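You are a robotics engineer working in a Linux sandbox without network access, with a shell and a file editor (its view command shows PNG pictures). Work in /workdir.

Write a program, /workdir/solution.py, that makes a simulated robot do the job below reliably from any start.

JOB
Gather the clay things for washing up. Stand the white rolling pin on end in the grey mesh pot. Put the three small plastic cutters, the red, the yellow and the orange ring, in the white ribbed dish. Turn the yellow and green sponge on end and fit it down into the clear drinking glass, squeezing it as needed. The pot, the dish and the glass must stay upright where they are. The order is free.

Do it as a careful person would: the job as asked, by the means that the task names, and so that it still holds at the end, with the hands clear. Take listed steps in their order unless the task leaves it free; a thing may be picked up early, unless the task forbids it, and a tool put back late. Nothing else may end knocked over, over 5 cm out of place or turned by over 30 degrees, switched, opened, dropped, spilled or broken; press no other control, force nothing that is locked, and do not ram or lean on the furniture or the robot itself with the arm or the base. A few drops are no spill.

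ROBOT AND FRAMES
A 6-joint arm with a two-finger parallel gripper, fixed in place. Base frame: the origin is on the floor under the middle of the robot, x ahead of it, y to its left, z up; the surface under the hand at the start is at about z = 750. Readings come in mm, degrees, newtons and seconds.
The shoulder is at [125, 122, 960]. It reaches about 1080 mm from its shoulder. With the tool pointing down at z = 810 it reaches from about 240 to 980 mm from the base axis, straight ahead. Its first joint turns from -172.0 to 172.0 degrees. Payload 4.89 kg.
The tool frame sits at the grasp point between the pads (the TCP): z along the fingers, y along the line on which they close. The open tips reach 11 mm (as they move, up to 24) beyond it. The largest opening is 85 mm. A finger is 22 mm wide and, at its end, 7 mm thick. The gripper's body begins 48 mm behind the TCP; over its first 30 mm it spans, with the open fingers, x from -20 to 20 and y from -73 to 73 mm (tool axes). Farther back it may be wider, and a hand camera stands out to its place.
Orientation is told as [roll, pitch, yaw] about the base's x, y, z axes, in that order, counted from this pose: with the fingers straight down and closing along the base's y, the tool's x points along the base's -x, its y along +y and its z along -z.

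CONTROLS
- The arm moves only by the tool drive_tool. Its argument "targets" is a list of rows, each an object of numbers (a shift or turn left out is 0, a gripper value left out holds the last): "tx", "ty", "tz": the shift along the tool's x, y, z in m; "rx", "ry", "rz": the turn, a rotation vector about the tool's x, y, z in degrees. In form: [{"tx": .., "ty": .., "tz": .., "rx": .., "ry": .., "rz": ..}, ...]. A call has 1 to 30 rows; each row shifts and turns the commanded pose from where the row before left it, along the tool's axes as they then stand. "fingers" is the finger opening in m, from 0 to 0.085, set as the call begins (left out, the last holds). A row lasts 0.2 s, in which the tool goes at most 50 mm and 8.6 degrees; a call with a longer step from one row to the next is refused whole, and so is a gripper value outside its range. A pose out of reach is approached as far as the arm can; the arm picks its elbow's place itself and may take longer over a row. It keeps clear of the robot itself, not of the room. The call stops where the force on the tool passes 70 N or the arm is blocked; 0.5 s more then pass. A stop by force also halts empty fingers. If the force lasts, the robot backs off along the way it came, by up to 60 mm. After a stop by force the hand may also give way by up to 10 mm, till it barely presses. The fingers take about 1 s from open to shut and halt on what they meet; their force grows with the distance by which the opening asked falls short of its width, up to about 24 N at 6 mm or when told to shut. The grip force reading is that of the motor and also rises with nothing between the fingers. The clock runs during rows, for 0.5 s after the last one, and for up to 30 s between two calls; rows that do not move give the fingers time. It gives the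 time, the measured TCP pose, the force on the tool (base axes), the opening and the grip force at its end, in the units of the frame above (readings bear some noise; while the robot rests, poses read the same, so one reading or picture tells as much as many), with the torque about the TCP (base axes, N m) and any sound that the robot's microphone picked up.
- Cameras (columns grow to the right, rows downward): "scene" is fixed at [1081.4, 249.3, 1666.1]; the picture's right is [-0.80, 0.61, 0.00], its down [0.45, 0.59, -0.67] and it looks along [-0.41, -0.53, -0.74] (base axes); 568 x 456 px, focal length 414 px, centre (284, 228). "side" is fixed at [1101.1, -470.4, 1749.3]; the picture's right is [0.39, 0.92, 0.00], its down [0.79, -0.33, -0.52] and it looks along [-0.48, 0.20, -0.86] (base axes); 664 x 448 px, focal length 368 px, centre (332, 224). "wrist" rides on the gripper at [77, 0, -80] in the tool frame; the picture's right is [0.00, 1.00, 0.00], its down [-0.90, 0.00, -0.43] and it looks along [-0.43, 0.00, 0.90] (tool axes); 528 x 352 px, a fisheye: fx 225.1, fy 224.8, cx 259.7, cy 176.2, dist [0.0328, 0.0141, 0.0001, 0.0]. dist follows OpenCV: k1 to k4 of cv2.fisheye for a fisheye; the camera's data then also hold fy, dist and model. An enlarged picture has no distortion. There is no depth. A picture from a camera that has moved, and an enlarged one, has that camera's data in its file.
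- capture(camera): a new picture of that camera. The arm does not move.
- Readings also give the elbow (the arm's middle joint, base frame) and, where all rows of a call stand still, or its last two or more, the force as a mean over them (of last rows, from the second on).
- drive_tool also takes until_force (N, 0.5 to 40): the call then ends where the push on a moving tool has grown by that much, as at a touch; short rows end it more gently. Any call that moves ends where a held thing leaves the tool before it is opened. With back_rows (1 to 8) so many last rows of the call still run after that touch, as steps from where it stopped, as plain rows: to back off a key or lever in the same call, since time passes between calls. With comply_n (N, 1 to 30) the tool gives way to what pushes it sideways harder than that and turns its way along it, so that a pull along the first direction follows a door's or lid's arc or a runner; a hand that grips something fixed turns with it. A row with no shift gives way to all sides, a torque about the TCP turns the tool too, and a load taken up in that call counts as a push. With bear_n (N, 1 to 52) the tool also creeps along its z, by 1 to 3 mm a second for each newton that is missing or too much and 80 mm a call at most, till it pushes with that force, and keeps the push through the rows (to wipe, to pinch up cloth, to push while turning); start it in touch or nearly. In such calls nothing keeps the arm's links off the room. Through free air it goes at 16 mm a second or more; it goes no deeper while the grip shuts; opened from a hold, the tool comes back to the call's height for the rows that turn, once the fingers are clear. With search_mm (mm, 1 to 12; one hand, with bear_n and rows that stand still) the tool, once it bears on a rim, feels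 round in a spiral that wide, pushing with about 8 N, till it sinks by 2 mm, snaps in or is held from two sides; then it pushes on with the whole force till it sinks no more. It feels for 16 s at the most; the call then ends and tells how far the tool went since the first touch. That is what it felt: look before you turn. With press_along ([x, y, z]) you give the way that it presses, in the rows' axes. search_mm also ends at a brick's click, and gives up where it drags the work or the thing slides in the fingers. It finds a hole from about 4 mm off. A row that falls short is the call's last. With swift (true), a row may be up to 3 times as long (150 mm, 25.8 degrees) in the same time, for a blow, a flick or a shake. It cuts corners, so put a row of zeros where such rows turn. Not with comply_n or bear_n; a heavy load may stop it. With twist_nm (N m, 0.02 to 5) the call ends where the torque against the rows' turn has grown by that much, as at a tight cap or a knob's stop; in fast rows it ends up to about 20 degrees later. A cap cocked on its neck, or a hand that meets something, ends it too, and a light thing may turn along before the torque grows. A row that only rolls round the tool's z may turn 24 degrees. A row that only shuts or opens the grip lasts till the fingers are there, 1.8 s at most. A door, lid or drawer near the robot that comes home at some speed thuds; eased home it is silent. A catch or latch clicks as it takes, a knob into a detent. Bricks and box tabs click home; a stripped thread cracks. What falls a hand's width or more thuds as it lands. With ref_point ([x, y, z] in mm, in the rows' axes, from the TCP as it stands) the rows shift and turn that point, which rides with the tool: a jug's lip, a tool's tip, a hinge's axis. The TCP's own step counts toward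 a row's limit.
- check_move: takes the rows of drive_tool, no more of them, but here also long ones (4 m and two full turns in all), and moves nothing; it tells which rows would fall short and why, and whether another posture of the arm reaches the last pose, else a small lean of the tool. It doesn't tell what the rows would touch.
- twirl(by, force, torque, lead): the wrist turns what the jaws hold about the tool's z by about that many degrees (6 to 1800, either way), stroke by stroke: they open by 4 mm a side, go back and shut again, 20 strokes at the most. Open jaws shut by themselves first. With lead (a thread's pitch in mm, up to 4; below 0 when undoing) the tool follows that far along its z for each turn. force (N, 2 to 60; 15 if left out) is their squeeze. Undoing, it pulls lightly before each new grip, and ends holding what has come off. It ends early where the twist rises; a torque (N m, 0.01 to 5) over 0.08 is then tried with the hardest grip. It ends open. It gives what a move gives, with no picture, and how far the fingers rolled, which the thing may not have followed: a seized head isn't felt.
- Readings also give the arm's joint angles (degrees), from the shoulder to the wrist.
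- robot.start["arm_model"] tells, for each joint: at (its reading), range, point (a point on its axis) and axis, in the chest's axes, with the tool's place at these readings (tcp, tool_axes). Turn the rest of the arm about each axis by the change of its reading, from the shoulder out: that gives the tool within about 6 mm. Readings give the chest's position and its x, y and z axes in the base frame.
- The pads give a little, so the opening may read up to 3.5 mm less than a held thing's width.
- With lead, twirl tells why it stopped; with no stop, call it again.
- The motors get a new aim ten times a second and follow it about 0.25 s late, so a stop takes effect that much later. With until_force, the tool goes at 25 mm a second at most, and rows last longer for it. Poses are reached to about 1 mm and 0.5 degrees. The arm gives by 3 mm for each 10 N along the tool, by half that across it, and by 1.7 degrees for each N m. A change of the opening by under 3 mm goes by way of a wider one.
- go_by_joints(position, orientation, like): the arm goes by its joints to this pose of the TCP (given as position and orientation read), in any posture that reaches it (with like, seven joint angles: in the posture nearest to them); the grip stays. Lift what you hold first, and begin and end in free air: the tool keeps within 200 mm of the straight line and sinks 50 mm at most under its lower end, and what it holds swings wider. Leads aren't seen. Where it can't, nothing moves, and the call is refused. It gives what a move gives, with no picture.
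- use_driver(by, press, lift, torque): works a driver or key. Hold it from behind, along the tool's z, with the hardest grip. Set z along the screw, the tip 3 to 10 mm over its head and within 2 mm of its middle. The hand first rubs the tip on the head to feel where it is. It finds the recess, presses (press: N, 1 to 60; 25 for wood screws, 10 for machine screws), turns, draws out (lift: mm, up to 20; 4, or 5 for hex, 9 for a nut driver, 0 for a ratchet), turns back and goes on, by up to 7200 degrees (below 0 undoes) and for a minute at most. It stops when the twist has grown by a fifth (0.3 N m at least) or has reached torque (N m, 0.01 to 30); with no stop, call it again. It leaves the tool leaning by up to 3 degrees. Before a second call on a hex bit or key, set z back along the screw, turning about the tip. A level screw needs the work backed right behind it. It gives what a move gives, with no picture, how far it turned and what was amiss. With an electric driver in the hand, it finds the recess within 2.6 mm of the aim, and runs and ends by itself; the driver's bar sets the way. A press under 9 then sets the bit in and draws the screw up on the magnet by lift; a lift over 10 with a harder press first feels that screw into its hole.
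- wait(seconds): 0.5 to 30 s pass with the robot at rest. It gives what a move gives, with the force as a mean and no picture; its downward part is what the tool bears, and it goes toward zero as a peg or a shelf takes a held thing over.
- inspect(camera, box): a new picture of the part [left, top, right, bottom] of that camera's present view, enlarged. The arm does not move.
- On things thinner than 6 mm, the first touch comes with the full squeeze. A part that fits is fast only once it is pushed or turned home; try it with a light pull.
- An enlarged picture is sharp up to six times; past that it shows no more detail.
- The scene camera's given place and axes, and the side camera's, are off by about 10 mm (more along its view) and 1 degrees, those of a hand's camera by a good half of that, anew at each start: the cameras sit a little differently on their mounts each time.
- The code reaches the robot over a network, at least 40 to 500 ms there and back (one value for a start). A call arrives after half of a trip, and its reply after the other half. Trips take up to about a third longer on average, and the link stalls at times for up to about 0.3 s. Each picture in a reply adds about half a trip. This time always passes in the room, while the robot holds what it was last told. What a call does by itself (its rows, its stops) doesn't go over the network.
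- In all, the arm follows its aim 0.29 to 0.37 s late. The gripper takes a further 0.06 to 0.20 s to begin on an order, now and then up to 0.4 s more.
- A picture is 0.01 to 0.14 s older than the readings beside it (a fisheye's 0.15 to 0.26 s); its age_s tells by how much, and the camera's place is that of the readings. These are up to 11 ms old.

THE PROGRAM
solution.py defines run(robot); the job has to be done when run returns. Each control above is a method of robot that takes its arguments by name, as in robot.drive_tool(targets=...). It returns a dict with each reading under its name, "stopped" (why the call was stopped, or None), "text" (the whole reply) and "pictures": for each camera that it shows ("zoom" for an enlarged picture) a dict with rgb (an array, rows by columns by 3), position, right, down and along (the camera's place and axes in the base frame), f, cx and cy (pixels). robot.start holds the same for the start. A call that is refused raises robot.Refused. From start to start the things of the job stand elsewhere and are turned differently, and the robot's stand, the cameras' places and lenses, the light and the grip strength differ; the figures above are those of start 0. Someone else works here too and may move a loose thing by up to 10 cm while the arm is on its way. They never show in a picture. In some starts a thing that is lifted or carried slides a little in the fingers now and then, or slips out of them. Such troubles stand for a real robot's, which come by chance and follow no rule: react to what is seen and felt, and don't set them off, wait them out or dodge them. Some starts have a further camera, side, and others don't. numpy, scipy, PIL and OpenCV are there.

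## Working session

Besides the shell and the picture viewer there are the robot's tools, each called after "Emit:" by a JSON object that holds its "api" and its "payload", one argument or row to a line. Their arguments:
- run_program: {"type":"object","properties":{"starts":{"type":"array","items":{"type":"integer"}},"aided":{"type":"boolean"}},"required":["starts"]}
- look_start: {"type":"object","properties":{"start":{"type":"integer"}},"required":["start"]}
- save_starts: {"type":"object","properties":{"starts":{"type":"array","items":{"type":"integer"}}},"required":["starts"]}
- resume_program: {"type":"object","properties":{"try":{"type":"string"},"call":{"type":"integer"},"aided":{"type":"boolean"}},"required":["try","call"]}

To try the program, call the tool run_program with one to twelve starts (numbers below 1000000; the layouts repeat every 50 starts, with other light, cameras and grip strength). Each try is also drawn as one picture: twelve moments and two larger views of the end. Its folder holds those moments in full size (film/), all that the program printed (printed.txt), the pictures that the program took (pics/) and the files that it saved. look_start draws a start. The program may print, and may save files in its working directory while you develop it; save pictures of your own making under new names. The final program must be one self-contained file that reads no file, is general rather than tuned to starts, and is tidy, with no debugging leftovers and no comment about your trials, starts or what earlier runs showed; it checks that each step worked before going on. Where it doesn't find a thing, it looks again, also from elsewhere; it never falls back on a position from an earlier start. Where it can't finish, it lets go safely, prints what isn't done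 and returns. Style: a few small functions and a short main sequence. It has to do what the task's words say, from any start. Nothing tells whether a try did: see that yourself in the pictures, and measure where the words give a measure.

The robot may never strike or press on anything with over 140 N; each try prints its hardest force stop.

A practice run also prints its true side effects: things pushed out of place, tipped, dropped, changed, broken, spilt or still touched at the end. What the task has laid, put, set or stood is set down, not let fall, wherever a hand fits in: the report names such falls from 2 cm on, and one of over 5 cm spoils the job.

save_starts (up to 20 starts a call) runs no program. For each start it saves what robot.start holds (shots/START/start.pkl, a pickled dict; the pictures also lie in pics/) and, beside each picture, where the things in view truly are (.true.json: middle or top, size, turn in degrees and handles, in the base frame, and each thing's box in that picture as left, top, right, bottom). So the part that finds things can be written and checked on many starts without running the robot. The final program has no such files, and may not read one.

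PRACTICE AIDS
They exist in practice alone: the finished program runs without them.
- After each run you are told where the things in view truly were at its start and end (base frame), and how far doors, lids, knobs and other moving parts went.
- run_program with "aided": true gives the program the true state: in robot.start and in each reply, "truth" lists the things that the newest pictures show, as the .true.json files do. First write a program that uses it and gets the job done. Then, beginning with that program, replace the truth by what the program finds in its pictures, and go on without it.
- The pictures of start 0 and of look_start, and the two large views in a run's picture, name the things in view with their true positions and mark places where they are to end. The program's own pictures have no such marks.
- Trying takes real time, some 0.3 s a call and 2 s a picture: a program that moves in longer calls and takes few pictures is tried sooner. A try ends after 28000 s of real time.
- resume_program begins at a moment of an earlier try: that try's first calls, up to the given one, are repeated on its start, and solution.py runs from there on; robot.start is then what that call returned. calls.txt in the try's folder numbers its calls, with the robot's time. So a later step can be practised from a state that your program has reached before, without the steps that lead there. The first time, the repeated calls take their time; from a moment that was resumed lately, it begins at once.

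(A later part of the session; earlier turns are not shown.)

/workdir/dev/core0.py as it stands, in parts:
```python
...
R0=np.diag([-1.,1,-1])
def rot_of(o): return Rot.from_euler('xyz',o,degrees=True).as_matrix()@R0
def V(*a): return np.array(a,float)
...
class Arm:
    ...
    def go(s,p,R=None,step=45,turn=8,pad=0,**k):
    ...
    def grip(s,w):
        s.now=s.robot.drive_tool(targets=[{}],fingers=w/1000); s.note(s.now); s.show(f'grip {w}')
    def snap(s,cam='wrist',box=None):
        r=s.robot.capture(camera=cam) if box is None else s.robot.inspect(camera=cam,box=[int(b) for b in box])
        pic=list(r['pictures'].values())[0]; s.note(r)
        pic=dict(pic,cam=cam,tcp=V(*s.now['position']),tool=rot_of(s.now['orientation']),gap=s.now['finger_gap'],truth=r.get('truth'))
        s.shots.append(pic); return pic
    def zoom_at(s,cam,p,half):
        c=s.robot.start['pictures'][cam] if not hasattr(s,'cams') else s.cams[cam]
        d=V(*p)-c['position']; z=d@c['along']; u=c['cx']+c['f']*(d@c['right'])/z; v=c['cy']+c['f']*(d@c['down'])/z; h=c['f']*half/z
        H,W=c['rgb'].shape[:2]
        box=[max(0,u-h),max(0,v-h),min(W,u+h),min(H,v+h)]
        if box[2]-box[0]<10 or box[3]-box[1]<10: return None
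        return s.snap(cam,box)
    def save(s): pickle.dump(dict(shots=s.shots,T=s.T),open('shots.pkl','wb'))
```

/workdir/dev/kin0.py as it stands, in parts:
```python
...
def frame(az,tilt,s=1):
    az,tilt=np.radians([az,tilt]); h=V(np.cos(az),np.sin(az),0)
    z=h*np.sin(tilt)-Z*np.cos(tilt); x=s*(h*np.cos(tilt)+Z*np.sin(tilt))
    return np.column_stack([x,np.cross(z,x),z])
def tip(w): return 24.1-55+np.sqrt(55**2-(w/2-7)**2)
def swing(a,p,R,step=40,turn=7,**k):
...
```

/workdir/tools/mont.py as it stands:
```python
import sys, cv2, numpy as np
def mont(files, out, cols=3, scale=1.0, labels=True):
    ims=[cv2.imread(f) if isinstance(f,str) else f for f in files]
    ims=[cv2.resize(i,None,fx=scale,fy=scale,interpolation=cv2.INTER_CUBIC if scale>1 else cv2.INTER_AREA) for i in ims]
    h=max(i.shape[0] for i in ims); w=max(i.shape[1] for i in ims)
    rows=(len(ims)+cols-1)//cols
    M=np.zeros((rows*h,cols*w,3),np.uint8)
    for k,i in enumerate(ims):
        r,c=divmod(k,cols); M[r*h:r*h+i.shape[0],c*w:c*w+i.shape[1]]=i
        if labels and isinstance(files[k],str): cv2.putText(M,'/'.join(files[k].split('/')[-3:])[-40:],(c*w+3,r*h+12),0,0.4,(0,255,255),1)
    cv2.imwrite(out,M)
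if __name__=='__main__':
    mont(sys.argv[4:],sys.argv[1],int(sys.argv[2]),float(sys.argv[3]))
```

Emit:
{"api": "resume_program", "payload": {
  "try": "runs/006_start13",
  "call": 18,
  "aided": true
}}

```text
start 13: the program ran to its end; ended at 49 s after 31 calls; force stops 0; side effects: none; picture: runs/007_start13/film.png
truly, at the start (base frame, mm): rolling pin middle [519.0, -459.0, 764.0], turned 41.0 degrees; tool pot middle [352.0, -437.0, 799.0], turned -4.0 degrees; red dot cutter middle [524.0, -293.0, 756.0], turned -90.0 degrees; sorting dish middle [984.0, -344.0, 773.0], turned -125.0 degrees; yellow dot cutter middle [531.0, -316.0, 756.0], turned -105.0 degrees; orange ring cutter middle [453.0, -293.0, 755.0], turned -93.0 degrees; sponge middle [685.0, 135.0, 766.0]; rinse glass middle [827.0, -59.0, 796.0], turned 164.0 degrees; black clay patty middle [396.0, -307.0, 753.0]; oval steel scraper middle [395.0, -351.0, 752.0], turned 8.0 degrees; daisy charm middle [371.0, -179.0, 758.0], turned -90.0 degrees; dark purple clay offcut middle [586.0, -253.0, 775.0]; two-flower charm middle [382.0, -164.0, 758.0], turned -150.0 degrees; daisy charm middle [364.0, -162.0, 758.0], turned -90.0 degrees; baking tile middle [414.0, -161.0, 753.0], turned -90.0 degrees; two-flower charm middle [390.0, -148.0, 758.0], turned -60.0 degrees
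truly, at the end (base frame, mm): rolling pin middle [519.0, -459.0, 764.0], turned 41.0 degrees; tool pot middle [352.0, -437.0, 799.0], turned -4.0 degrees; red dot cutter middle [524.0, -293.0, 756.0], turned -90.0 degrees; sorting dish middle [984.0, -344.0, 773.0], turned -125.0 degrees; yellow dot cutter middle [531.0, -316.0, 756.0], turned -105.0 degrees; orange ring cutter middle [453.0, -293.0, 755.0], turned -93.0 degrees; sponge middle [827.0, -59.0, 809.0]; rinse glass middle [827.0, -59.0, 796.0], turned 164.0 degrees; yellow clay lump middle [716.0, -65.0, 757.0]; baked white round middle [713.0, 31.0, 751.0], turned -90.0 degrees; baked white round middle [696.0, 6.0, 751.0], turned -90.0 degrees; pink baked pendant middle [707.0, -139.0, 752.0], turned -50.0 degrees; baked white round middle [678.0, -12.0, 751.0], turned -90.0 degrees; pink baked pendant middle [713.0, -190.0, 752.0], turned 80.0 degrees; baked white round middle [681.0, 36.0, 751.0], turned -90.0 degrees; baked white round middle [666.0, 12.0, 751.0], turned -90.0 degrees
he tool changed by as much as was asked; the commanded pose now lies on the row's line, as far along as the tool got 
{'name': 'sponge', 'centre': [825.0, -58.0, 808.0], 'corners': [[854.0, -38.0, 802.0], [824.0, -23.0, 839.0], [797.0, -78.0, 840.0], [825.0, -93.0, 803.0]], 'top_z': 855.0} {'name': 'rinse glass', 'centre': [827.0, -59.0, 796.0], 'size': [80.0, 78.0, 92.0], 'yaw': 164.0, 'tilt': 0, 'foot_top_z': [750.0, 842.0]}
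go t 44.2 pos [827.9, -59.6, 860.9] err [ 0.9 -0.6  0. ] ori [-0.3, 0.0, -19.9] F [-0.6, 0.6, 5.4] M [-0.02, 0.03, 0.01] gap 0.1 32.4 q [-14, 45, 0, 69, 114, 90, 6] stopped in row 5: the force on the tool changed by as much as was asked; the commanded pose now lies on the row's line, as far along as the tool got 
{'name': 'sponge', 'centre': [825.0, -58.0, 804.0], 'corners': [[854.0, -38.0, 798.0], [823.0, -24.0, 834.0], [796.0, -78.0, 834.0], [824.0, -94.0, 812.0]], 'top_z': 848.0} {'name': 'rinse glass', 'centre': [827.0, -59.0, 796.0], 'size': [80.0, 78.0, 92.0], 'yaw': 164.0, 'tilt': 0, 'foot_top_z': [750.0, 842.0]}
go t 45.7 pos [827.5, -59.3, 852.0] err [ 0.5 -0.3  2. ] ori [-0.3, -0.1, -19.9] F [0.8, -0.4, 8.1] M [-0.02, -0.03, -0.03] gap 0.1 32.4 q [-14, 45, 0, 70, 115, 90, 6]  
{'name': 'sponge', 'centre': [824.0, -58.0, 800.0], 'corners': [[854.0, -39.0, 787.0], [821.0, -24.0, 832.0], [796.0, -77.0, 833.0], [824.0, -93.0, 798.0]], 'top_z': 843.0} {'name': 'rinse glass', 'centre': [827.0, -59.0, 796.0], 'size': [80.0, 78.0, 92.0], 'yaw': 164.0, 'tilt': 0, 'foot_top_z': [750.0, 842.0]}
go t 46.8 pos [827.3, -59.3, 851.9] err [ 0.3 -0.3  1.9] ori [-0.3, -0.1, -19.9] F [0.9, 0.3, 7.4] M [0.01, 0.01, 0.01] gap 0.1 31.9 q [-14, 45, 0, 70, 115, 90, 6]  
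{'name': 'sponge', 'centre': [824.0, -58.0, 800.0], 'corners': [[853.0, -38.0, 787.0], [820.0, -24.0, 832.0], [796.0, -76.0, 832.0], [824.0, -93.0, 797.0]], 'top_z': 842.0} {'name': 'rinse glass', 'centre': [827.0, -59.0, 796.0], 'size': [80.0, 78.0, 92.0], 'yaw': 164.0, 'tilt': 0, 'foot_top_z': [750.0, 842.0]}
go t 48.9 pos [826.1, -60.2, 957.2] err [-0.9 -1.2 -2.8] ori [-0.3, 0.0, -19.9] F [-0.6, 0.1, -0.4] M [0.0, 0.0, -0.03] gap 0.1 28.7 q [-14, 40, 0, 62, 102, 90, 6]  
{'name': 'sponge', 'centre': [827.0, -59.0, 809.0], 'corners': [[855.0, -38.0, 815.0], [828.0, -24.0, 842.0], [798.0, -80.0, 843.0], [825.0, -94.0, 817.0]], 'top_z': 856.0} {'name': 'rinse glass', 'centre': [827.0, -59.0, 796.0], 'size': [80.0, 78.0, 92.0], 'yaw': 164.0, 'tilt': 0, 'foot_top_z': [750.0, 842.0]}
```

```bash
cd /workdir; d=$(ls -d runs/* | tail -1); python3 tools/mont.py scratch/m.png 6 0.6 $(ls $d/pics/*.png | grep -v /000_)
```

```text
(no output)
```

View /workdir/scratch/m.png

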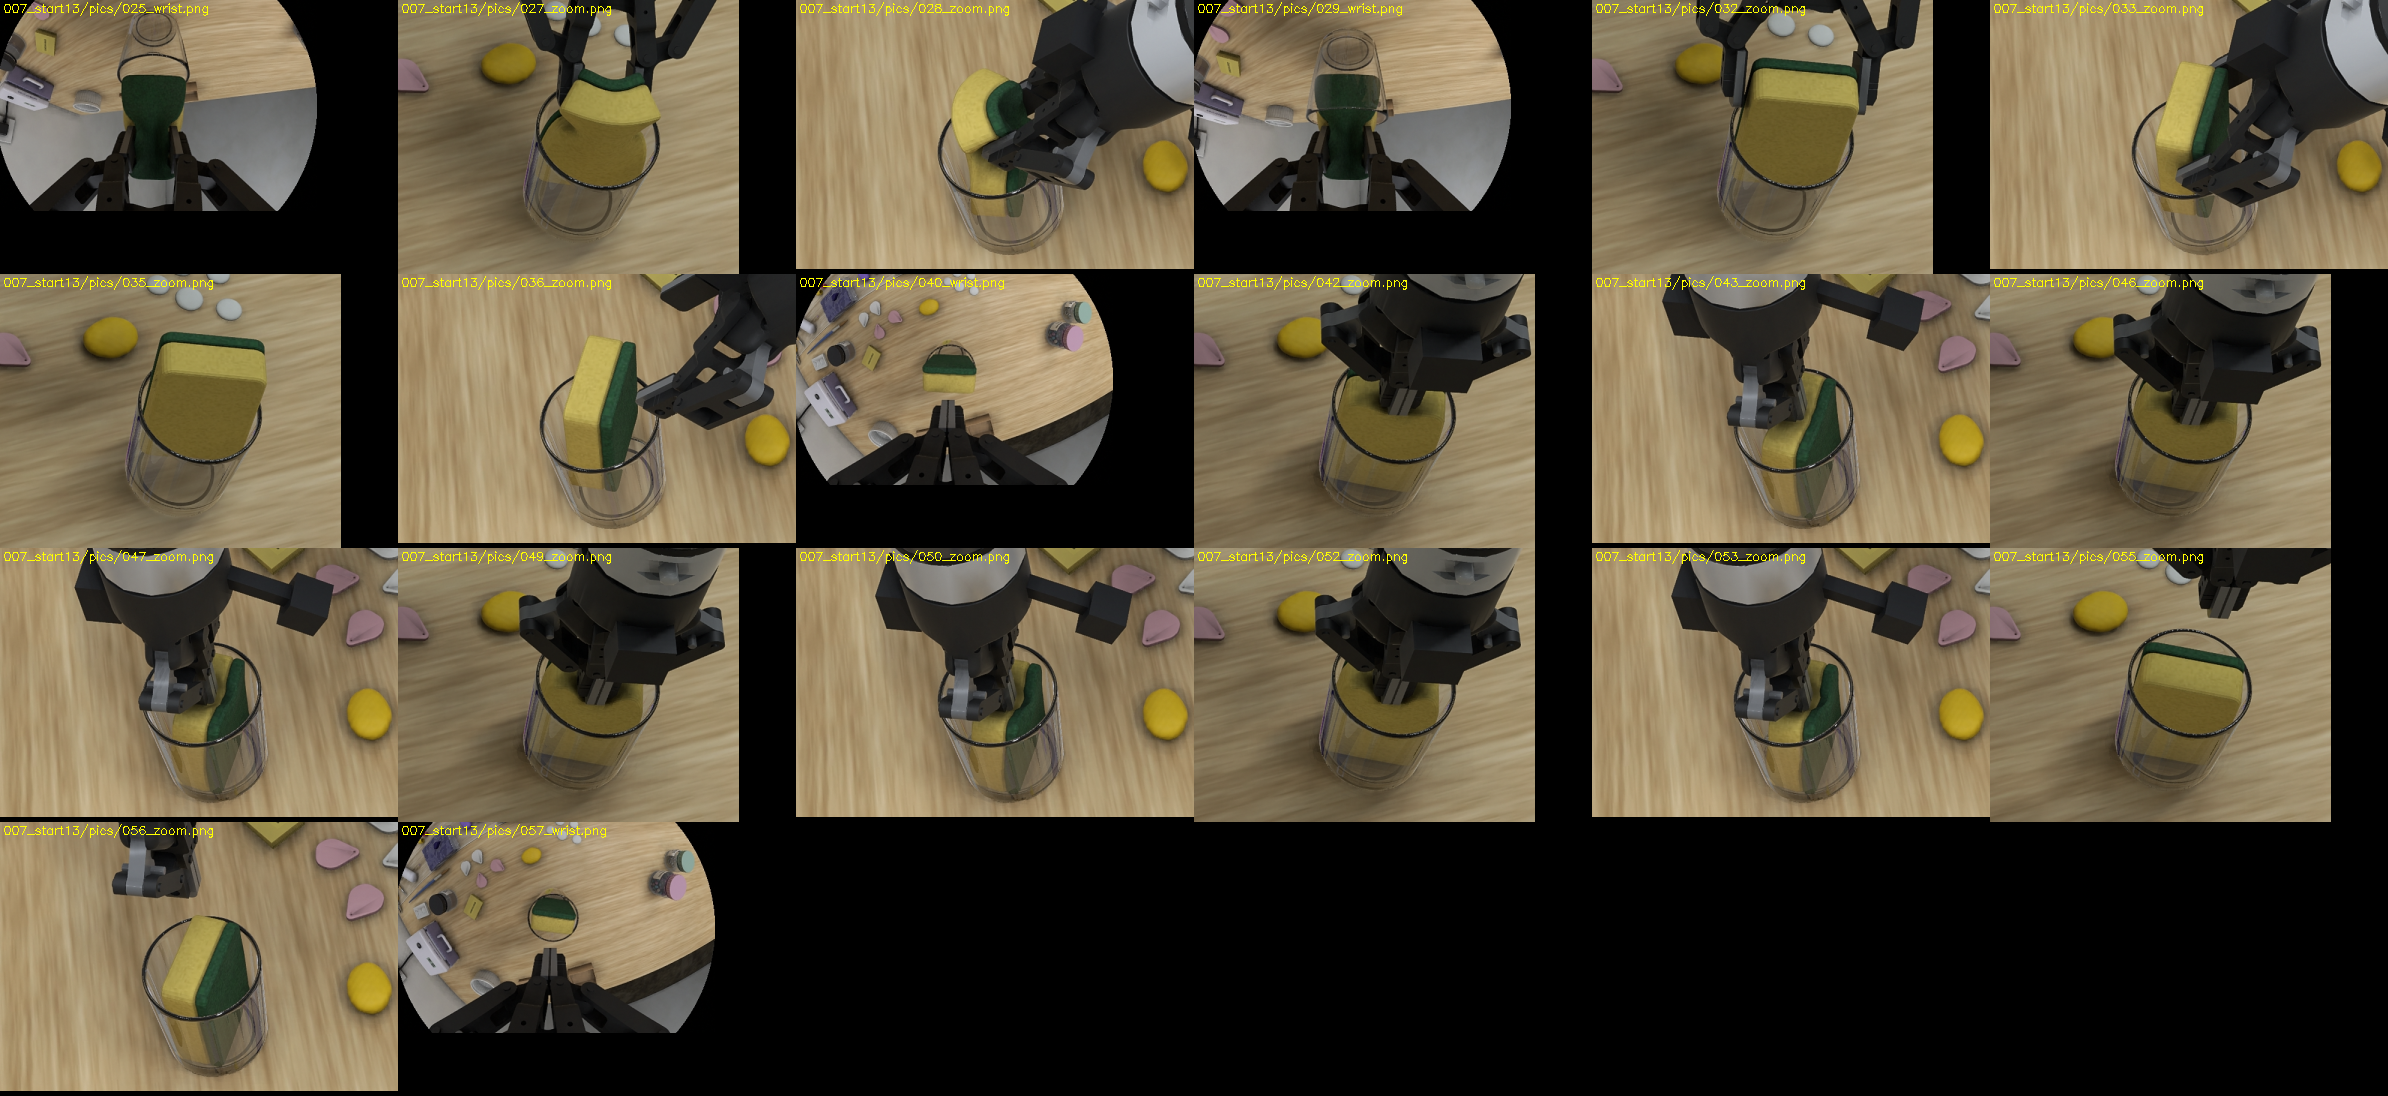

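```bash
cd /workdir; grep -E '^(go|grip)' runs/007_start13/printed.txt | cut -c1-130 | head -9; grep -o "'top_z': [0-9]*" runs/007_start13/printed.txt | tr '\n' ' '; cat > dev/e4.py <<'E'
def run(robot):
    a=Arm(robot); T=a.T
    a.go((600,-200,1050),R0); a.snap()
    pin=V(*T['rolling pin']['centre']); pot=V(*T['tool pot']['centre']); dish=V(*T['sorting dish']['centre'])
    def film(p,h=130,names=()):
        a.zoom_at('scene',p,h); print([T.get(n) for n in names])
    c=V(*T['yellow dot cutter']['centre']); n='yellow dot cutter'
    R=frame(-90+15,0,-1); g=V(c[0],c[1],750+24+2)
    swing(a,g+70*Z,R,fingers=0.028); a.snap(box=[160,60,360,260])
    a.go(g,step=10,until_force=4); a.grip(0); a.go(g+130*Z,step=25); a.snap(box=[160,100,360,300])
    R=frame(-10,30,-1); t=V(dish[0],dish[1],765); g=t-20*R[:,2]
    swing(a,g+100*Z,R); a.snap()
    a.go(g+10*Z,step=12,until_force=4); film(dish,80)
    a.go(g-15*Z,step=3,until_force=2); film(dish,80,[n,'sorting dish'])
    a.grip(24);a.go(g+100*Z,step=25); a.snap(box=[160,60,360,260]); print(T[n])
    az=-139; L=V(np.cos(np.radians(az)),np.sin(np.radians(az)),0)
    R=frame(az,40); g=pin-15*L; g[2]=750+3+tip(28)*np.cos(0.7)+11*np.sin(0.7)
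    swing(a,V(600,-250,1000),R0,fingers=0.042)
    swing(a,g+100*Z,R); a.snap()
    a.go(g,step=12,until_force=6); a.grip(0); film(pin); a.snap()
    a.go(g+200*Z,step=25); a.snap(); film(a.p,130,['rolling pin'])
    R=frame(-100,50,-1)
    swing(a,V(480,-250,1050),R)
    off=V(np.cos(np.radians(-100)),np.sin(np.radians(-100)),0)*(g[2]-764)
    top=V(pot[0],pot[1],848+128+20)-off
    swing(a,top,R); a.snap(); film(pot+100*Z,170,['rolling pin','tool pot'])
    a.go(top-140*Z,step=8,until_force=4); a.snap(); film(pot+80*Z,150,['rolling pin','tool pot'])
    a.grip(36); film(pot+80*Z,150,['rolling pin','tool pot'])
    a.grip(60); a.go(a.p-90*a.R[:,2],step=15); film(pot+80*Z,150,['rolling pin','tool pot'])
    a.save()
E
cat dev/core0.py dev/kin0.py dev/e4.py > solution.py
```

```text
go t 26.9 pos [809.0, -53.1, 919.4] err [ 0.4 -0.6 -0.6] ori [0.2, -45.1, -20.0] F [-0.4, 0.0, -0.9] M [0.0, -0.01, 0.0] gap 29.9 
go t 29.7 pos [808.5, -52.8, 871.9] err [-0.1 -0.3 -0.1] ori [0.2, -45.0, -20.0] F [-1.2, 0.1, -0.6] M [-0.03, 0.02, 0.03] gap 29.
grip 70 t 31.5 pos [808.4, -52.8, 872.1] err [-0.2 -0.3  0.1] ori [0.2, -45.0, -20.0] F [0.3, 0.2, -0.2] M [0.01, 0.0, 0.01] gap 7
go t 33.6 pos [768.9, -38.3, 943.5] err [ 0.3 -0.1 -0.9] ori [0.2, -45.1, -20.0] F [-0.5, 0.0, 0.7] M [0.03, 0.01, -0.01] gap 70.3
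grip 0 t 35.7 pos [768.9, -38.3, 943.3] err [ 0.3 -0.1 -1.1] ori [0.2, -45.1, -20.0] F [0.3, 0.2, 0.4] M [0.0, 0.02, 0.02] gap 0.1
go t 37.6 pos [828.1, -59.3, 959.8] err [ 1.1 -0.3 -0.2] ori [-0.3, 0.0, -19.9] F [-0.4, 0.9, 0.4] M [0.0, 0.02, 0.01] gap 0.1 28.
go t 42.2 pos [828.0, -59.4, 873.6] err [ 1.  -0.4  0. ] ori [-0.3, 0.0, -19.9] F [0.4, -0.1, 2.0] M [-0.03, -0.04, 0.0] gap 0.1 3
go t 44.2 pos [827.9, -59.6, 860.9] err [ 0.9 -0.6  0. ] ori [-0.3, 0.0, -19.9] F [-0.6, 0.6, 5.4] M [-0.02, 0.03, 0.01] gap 0.1 3
go t 45.7 pos [827.5, -59.3, 852.0] err [ 0.5 -0.3  2. ] ori [-0.3, -0.1, -19.9] F [0.8, -0.4, 8.1] M [-0.02, -0.03, -0.03] gap 0.
'top_z': 897 'top_z': 896 'top_z': 896 'top_z': 855 'top_z': 848 'top_z': 843 'top_z': 842 'top_z': 856 
```

Emit:
{"api": "run_program", "payload": {
  "starts": [14],
  "aided": true
}}

```text
start 14: the program ran to its end; ended at 77 s after 39 calls; force stops 0; side effects: none; picture: runs/008_start14/film.png
truly, at the start (base frame, mm): rolling pin middle [519.0, -459.0, 764.0], turned 41.0 degrees; tool pot middle [380.0, -460.0, 799.0], turned -90.0 degrees; red dot cutter middle [524.0, -293.0, 756.0], turned -90.0 degrees; sorting dish middle [869.0, -311.0, 773.0], turned 131.0 degrees; yellow dot cutter middle [531.0, -316.0, 756.0], turned -105.0 degrees; orange ring cutter middle [357.0, -295.0, 755.0], turned 95.0 degrees; sponge middle [957.0, 143.0, 766.0]; rinse glass middle [863.0, -64.0, 796.0], turned 116.0 degrees; oval steel scraper middle [395.0, -351.0, 752.0], turned 8.0 degrees; black clay patty middle [396.0, -307.0, 753.0]; ball stylus middle [520.0, -503.0, 755.0], turned 41.0 degrees; needle tool middle [556.0, -504.0, 754.0], turned 25.0 degrees; daisy charm middle [371.0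, -179.0, 758.0], turned -90.0 degrees; chain-nose pliers middle [586.0, -540.0, 756.0], turned -90.0 degrees; daisy charm middle [364.0, -162.0, 758.0], turned -90.0 degrees; two-flower charm middle [382.0, -164.0, 758.0], turned -150.0 degrees
truly, at the end (base frame, mm): rolling pin middle [380.0, -459.0, 866.0], turned 78.0 degrees; tool pot middle [380.0, -460.0, 799.0], turned -90.0 degrees; red dot cutter middle [524.0, -293.0, 756.0], turned -90.0 degrees; sorting dish middle [869.0, -311.0, 773.0], turned 131.0 degrees; yellow dot cutter middle [876.0, -309.0, 764.0], turned 44.0 degrees; orange ring cutter middle [357.0, -295.0, 755.0], turned 95.0 degrees; sponge middle [957.0, 143.0, 766.0]; rinse glass middle [863.0, -64.0, 796.0], turned 116.0 degrees; oval steel scraper middle [395.0, -351.0, 752.0], turned 8.0 degrees; black clay patty middle [396.0, -307.0, 753.0]; ball stylus middle [520.0, -503.0, 755.0], turned 41.0 degrees; lilac clay crumb middle [578.0, -360.0, 751.0], turned -90.0 degrees; needle tool middle [556.0, -504.0, 754.0], turned 25.0 degrees; dark purple clay offcut middle [586.0, -253.0, 775.0]; baking tile middle [414.0, -161.0, 753.0], turned -90.0 degrees; wrapped purple clay block middle [592.0, -261.0, 760.0], turned -86.0 degrees
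truly, parts that move: UV lamp start key slides from 0 (shut) to 2 (open) mm: -0 at the start, -0 to -0 on the way, -0 at the end; UV lamp drawer slides from 0 (shut) to 85 (open) mm: 0 at the start, 0 to 0 on the way, 0 at the end; pliers handle turns from 0 (shut) to 14 (open) degrees: -0 at the start, -0 to -0 on the way, -0 at the end
978.0]}]
swing [-42.  30.  84. 107. 130. -81.] [-26.   1. 121. 140. 138.  67.]
swing t 58.1 pos [479.6, -251.4, 1050.3] err [-50.7 197.8  72.1] ori [-0.2, -49.9, -99.7] F [-0.2, -0.3, -1.4] M [0.05, -0.05, 0.04] gap 27.0 31.7 q [-26, 1, 0, 121, 140, 137, 66]  
swing [-26.   1. 121. 140. 138.  67.] [-54.  11. 127. 177. 123.  33.]
swing t 60.4 pos [380.0, -446.5, 998.1] err [-100.  -196.5  -51.9] ori [-0.2, -49.9, -99.8] F [1.3, -0.8, -0.7] M [0.02, -0.01, 0.02] gap 27.0 32.2 q [-55, 10, 0, 127, 177, 123, 33]  
[{'name': 'rolling pin', 'centre': [378.0, -461.0, 983.0], 'size': [225.0, 28.0, 28.0], 'yaw': -115.0, 'tilt': 90, 'foot_top_z': [871.0, 1096.0]}, {'name': 'tool pot', 'centre': [380.0, -460.0, 799.0], 'size': [80.0, 80.0, 98.0], 'yaw': -90.0, 'tilt': 0, 'foot_top_z': [750.0, 848.0]}]
go t 67.8 pos [382.1, -445.7, 881.0] err [-0.4  0.3  0. ] ori [-0.1, -50.0, -99.8] F [-0.3, 0.1, 1.3] M [-0.09, 0.02, 0.01] gap 27.0 31.7 q [-54, 28, 0, 130, 198, 123, 33] stopped in row 17: the force on the tool changed by as much as was asked; the commanded pose now lies on the row's line, as far along as the tool got 
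[{'name': 'rolling pin', 'centre': [380.0, -460.0, 867.0], 'size': [225.0, 28.0, 28.0], 'yaw': -115.0, 'tilt': 90, 'foot_top_z': [754.0, 979.0]}, {'name': 'tool pot', 'centre': [380.0, -460.0, 799.0], 'size': [80.0, 80.0, 98.0], 'yaw': -90.0, 'tilt': 0, 'foot_top_z': [750.0, 848.0]}]
grip 36 t 70.9 pos [382.2, -446.6, 881.0] err [-0.3 -0.6  0. ] ori [-0.2, -50.0, -99.8] F [1.0, 0.0, -0.6] M [0.03, 0.0, 0.0] gap 36.3 0.2 q [-54, 28, 0, 130, 198, 123, 33]  
[{'name': 'rolling pin', 'centre': [380.0, -459.0, 866.0], 'size': [225.0, 28.0, 28.0], 'yaw': 78.0, 'tilt': 90, 'foot_top_z': [754.0, 979.0]}, {'name': 'tool pot', 'centre': [380.0, -460.0, 799.0], 'size': [80.0, 80.0, 98.0], 'yaw': -90.0, 'tilt': 0, 'foot_top_z': [750.0, 848.0]}]
grip 60 t 73.3 pos [382.2, -446.6, 881.0] err [-0.3 -0.6  0. ] ori [-0.2, -50.0, -99.8] F [0.8, -0.2, 0.4] M [0.01, -0.01, -0.03] gap 60.5 0.1 q [-54, 28, 0, 130, 198, 123, 33]  
go t 75.8 pos [393.1, -376.2, 939.5] err [-1.3  1.9  0.6] ori [-0.2, -50.0, -99.8] F [0.4, 0.8, -0.1] M [0.0, 0.03, 0.01] gap 60.5 0.1 q [-47, 14, 0, 134, 184, 128, 40]  
[{'name': 'rolling pin', 'centre': [380.0, -459.0, 866.0], 'size': [225.0, 28.0, 28.0], 'yaw': 78.0, 'tilt': 90, 'foot_top_z': [754.0, 979.0]}, {'name': 'tool pot', 'centre': [380.0, -460.0, 799.0], 'size': [80.0, 80.0, 98.0], 'yaw': -90.0, 'tilt': 0, 'foot_top_z': [750.0, 848.0]}]
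```

```bash
cd /workdir; d=$(ls -d runs/* | tail -1); python3 tools/mont.py scratch/m.png 6 0.55 $(ls $d/pics/*.png | tail -n +5); cut -c1-190 $d/printed.txt | head -22
```

```text
go t 2.7 pos [598.9, -200.8, 1049.4] err [-1.1 -0.8 -0.6] ori [-0.1, 0.2, 0.0] F [-0.3, 0.0, -1.1] M [-0.01, 0.04, 0.02] gap 85.0 0.1 q [-34, 10, 0, 92, 103, 90, -34]  
swing [-34.  11.  92. 103.  90. -34.] [-48.  22. 110. 133.  90.  27.]
swing t 6.7 pos [531.1, -316.0, 846.1] err [ -68.9 -116.  -203.9] ori [0.0, 0.1, -74.8] F [-0.5, 0.1, 0.9] M [0.01, 0.0, 0.01] gap 28.4 0.1 q [-48, 22, 0, 110, 132, 90, 27]  
go t 11.4 pos [530.8, -316.7, 776.4] err [-0.2 -0.7  0.4] ori [0.0, 0.2, -74.9] F [0.0, 0.0, 1.0] M [0.0, 0.01, 0.01] gap 28.4 0.1 q [-48, 30, 0, 112, 142, 90, 27]  
grip 0 t 13.2 pos [530.8, -316.7, 776.4] err [-0.2 -0.7  0.4] ori [0.0, 0.1, -74.9] F [0.0, -0.4, 0.3] M [-0.03, 0.03, 0.0] gap 20.5 32.0 q [-48, 30, 0, 112, 142, 90, 27]  
go t 15.5 pos [530.6, -317.1, 906.5] err [-0.4 -1.1  0.5] ori [0.1, 0.1, -74.9] F [0.7, -0.6, 0.0] M [-0.03, 0.0, 0.02] gap 20.5 31.7 q [-48, 17, 0, 106, 124, 90, 27]  
swing [-48.  17. 107. 124.  90.  27.] [-33.  46.  76. 150.  79. -21.]
swing t 19.6 pos [857.9, -308.3, 882.6] err [326.9   7.7 -23.4] ori [0.0, -30.2, -10.1] F [-0.3, 0.7, 0.8] M [0.02, 0.01, -0.02] gap 20.5 31.9 q [-33, 46, 0, 77, 151, 78, -20]  
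go t 25.0 pos [859.3, -310.1, 793.0] err [ 0.1 -0.8  0.7] ori [0.0, -30.2, -10.1] F [-0.1, 0.4, 0.4] M [-0.01, 0.01, 0.01] gap 20.5 31.5 q [-34, 54, 0, 78, 159, 78, -20]  
[]
go t 27.7 pos [859.1, -309.3, 784.9] err [-0.1 -0.   0. ] ori [0.0, -30.2, -10.1] F [0.5, 0.0, 1.4] M [-0.03, -0.03, 0.02] gap 20.5 31.7 q [-34, 54, 0, 78, 160, 78, -20] stopped in row 5: th
[{'name': 'yellow dot cutter', 'centre': [868.0, -311.0, 767.0], 'size': [13.0, 16.0, 13.0], 'yaw': 170.0, 'tilt': 114, 'foot_top_z': [757.0, 778.0]}, {'name': 'sorting dish', 'centre': [869
grip 24 t 30.6 pos [859.1, -309.2, 785.1] err [-0.1  0.1  0.2] ori [0.0, -30.2, -10.1] F [0.9, 0.7, 0.5] M [0.02, 0.0, 0.05] gap 23.4 0.0 q [-33, 54, 0, 78, 160, 78, -20]  
go t 32.6 pos [859.3, -309.1, 882.1] err [ 0.1  0.2 -0.2] ori [0.0, -30.2, -10.1] F [0.9, -0.2, 0.4] M [0.02, 0.0, 0.01] gap 24.0 0.0 q [-33, 46, 0, 76, 150, 78, -20]  
{'name': 'yellow dot cutter', 'centre': [876.0, -309.0, 764.0], 'size': [13.0, 16.0, 13.0], 'yaw': 44.0, 'tilt': 90, 'foot_top_z': [754.0, 774.0]}
swing [-33.  46.  76. 150.  79. -21.] [-38.  15.  94. 109.  90. -38.]
swing t 36.2 pos [598.5, -249.6, 999.0] err [-260.7   59.7  116.7] ori [0.0, -0.5, 0.0] F [0.5, -0.2, -0.4] M [0.0, 0.01, 0.04] gap 42.3 0.1 q [-38, 15, 0, 95, 110, 90, -38]  
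swing [-38.  15.  94. 109.  90. -38.] [-42.  36.  89. 120. 130. -81.]
swing t 39.2 pos [532.0, -449.6, 880.0] err [ -68.  -199.6 -120. ] ori [0.0, 39.7, 40.8] F [0.8, -0.2, 0.6] M [-0.01, 0.0, -0.03] gap 42.3 0.0 q [-42, 36, 0, 89, 119, 129, -81]  
go t 44.9 pos [530.3, -449.8, 778.4] err [-0.  -0.6  0.2] ori [-0.1, 39.8, 40.8] F [0.5, 0.4, -0.4] M [0.05, 0.01, 0.02] gap 42.3 0.0 q [-42, 45, 0, 92, 131, 130, -81]  
grip 0 t 46.9 pos [530.3, -449.8, 778.4] err [-0.  -0.6  0.2] ori [-0.1, 39.8, 40.8] F [-0.1, -0.2, -0.1] M [0.0, 0.03, 0.01] gap 27.0 31.8 q [-42, 45, 0, 92, 131, 130, -81]  
[]
```

View /workdir/scratch/m.png

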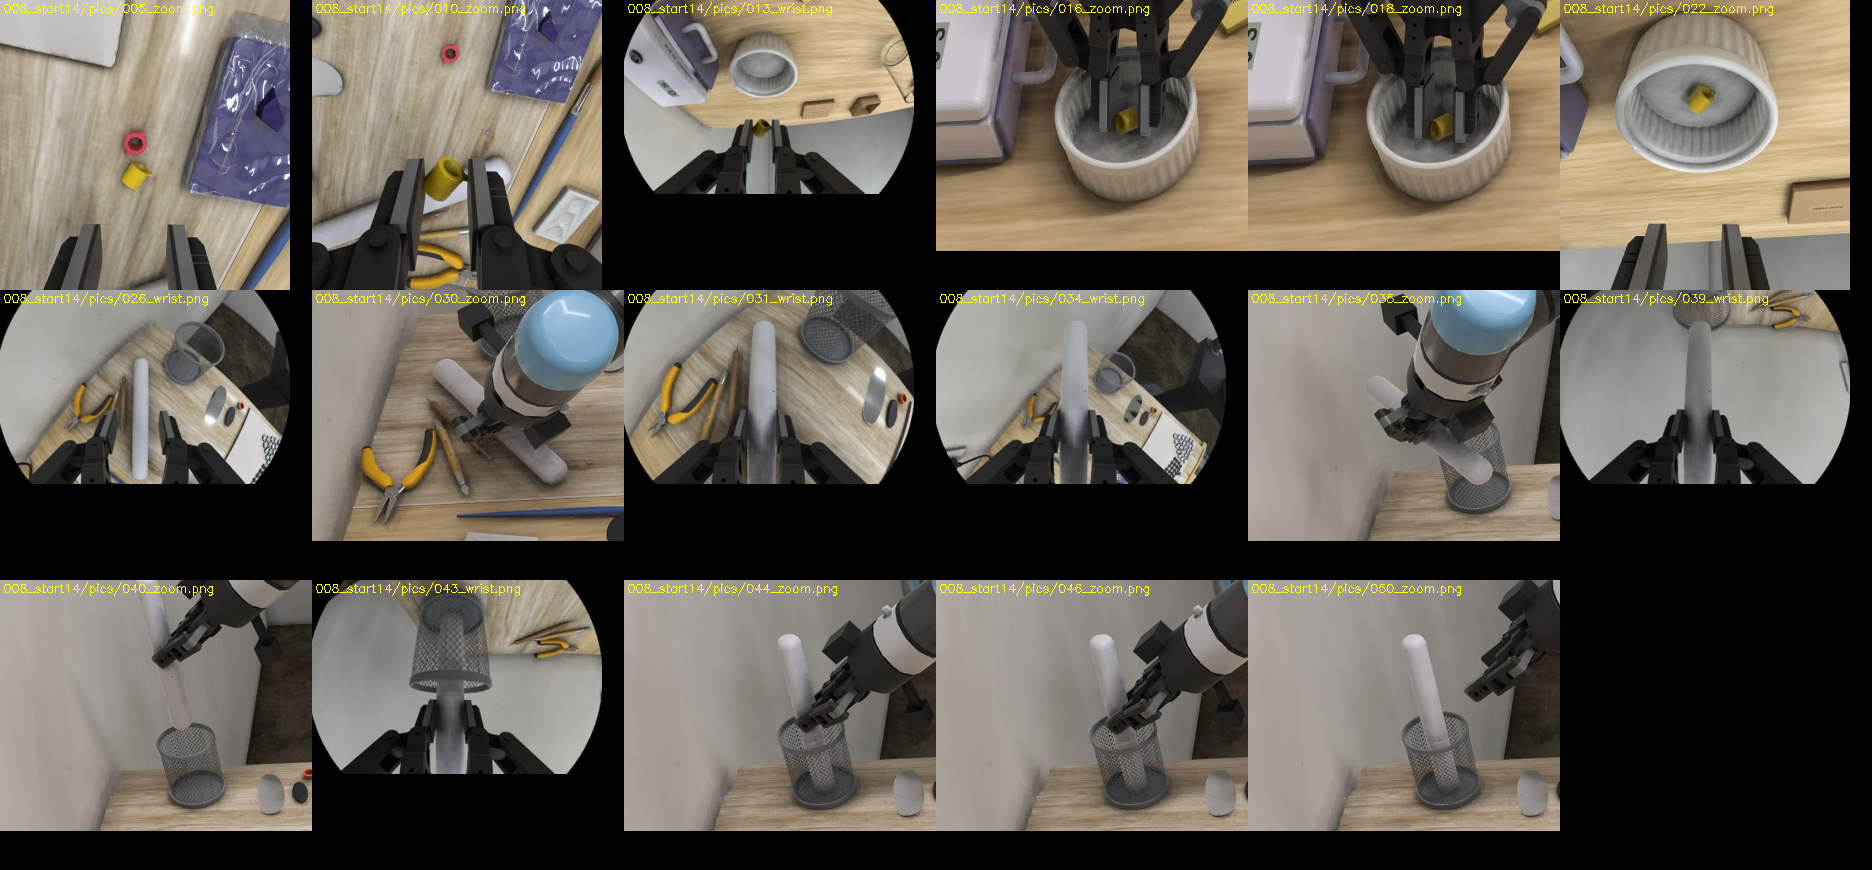

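```bash
cd /workdir; cat > dev/e5.py <<'E'
import builtins
def run(robot):
    global print
    print=lambda *a,**k:None
    a=Arm(robot); T=a.T
    for x,y,z,*o in [(430,-320,1080,0,20,-50),(400,-100,1080,0,20,20),(650,30,1080,0,0,70),(830,-30,1060,0,10,0),(780,-320,1060,0,0,-30),(640,-230,1000,0,-15,-100)]:
        swing(a,V(x,y,z),rot_of(o)); a.go(a.p); a.snap()
    def look(n,h,dy=0,zoom=0):
        if n not in T: return
        c=V(*T[n]['centre'])+V(0,dy,0); az=np.degrees(np.arctan2(c[1],c[0]-60)); r=np.hypot(c[0]-60,c[1])
        tilt=0 if r<800 else 15
        R=frame(az,tilt,-1); cam=V(c[0],c[1],750+h)-V(np.cos(np.radians(az)),np.sin(np.radians(az)),0)*max(0,r-800)
        swing(a,cam-R@V(77,0,-80),R); a.go(a.p); a.snap()['of']=n
        if zoom: a.snap(box=[200,15,320,135])['of']=n
    look('rolling pin',280,40); look('tool pot',280,90); look('orange ring cutter',230,60 if T.get('orange ring cutter',{'centre':[0,0]})['centre'][1]<T['tool pot']['centre'][1] else 0,1); look('red dot cutter',220,0,1)
    look('sorting dish',250); look('rinse glass',280); look('sponge',260)
    a.save()
E
cat dev/core0.py dev/kin0.py dev/e5.py > solution.py
```

```text
(no output)
```

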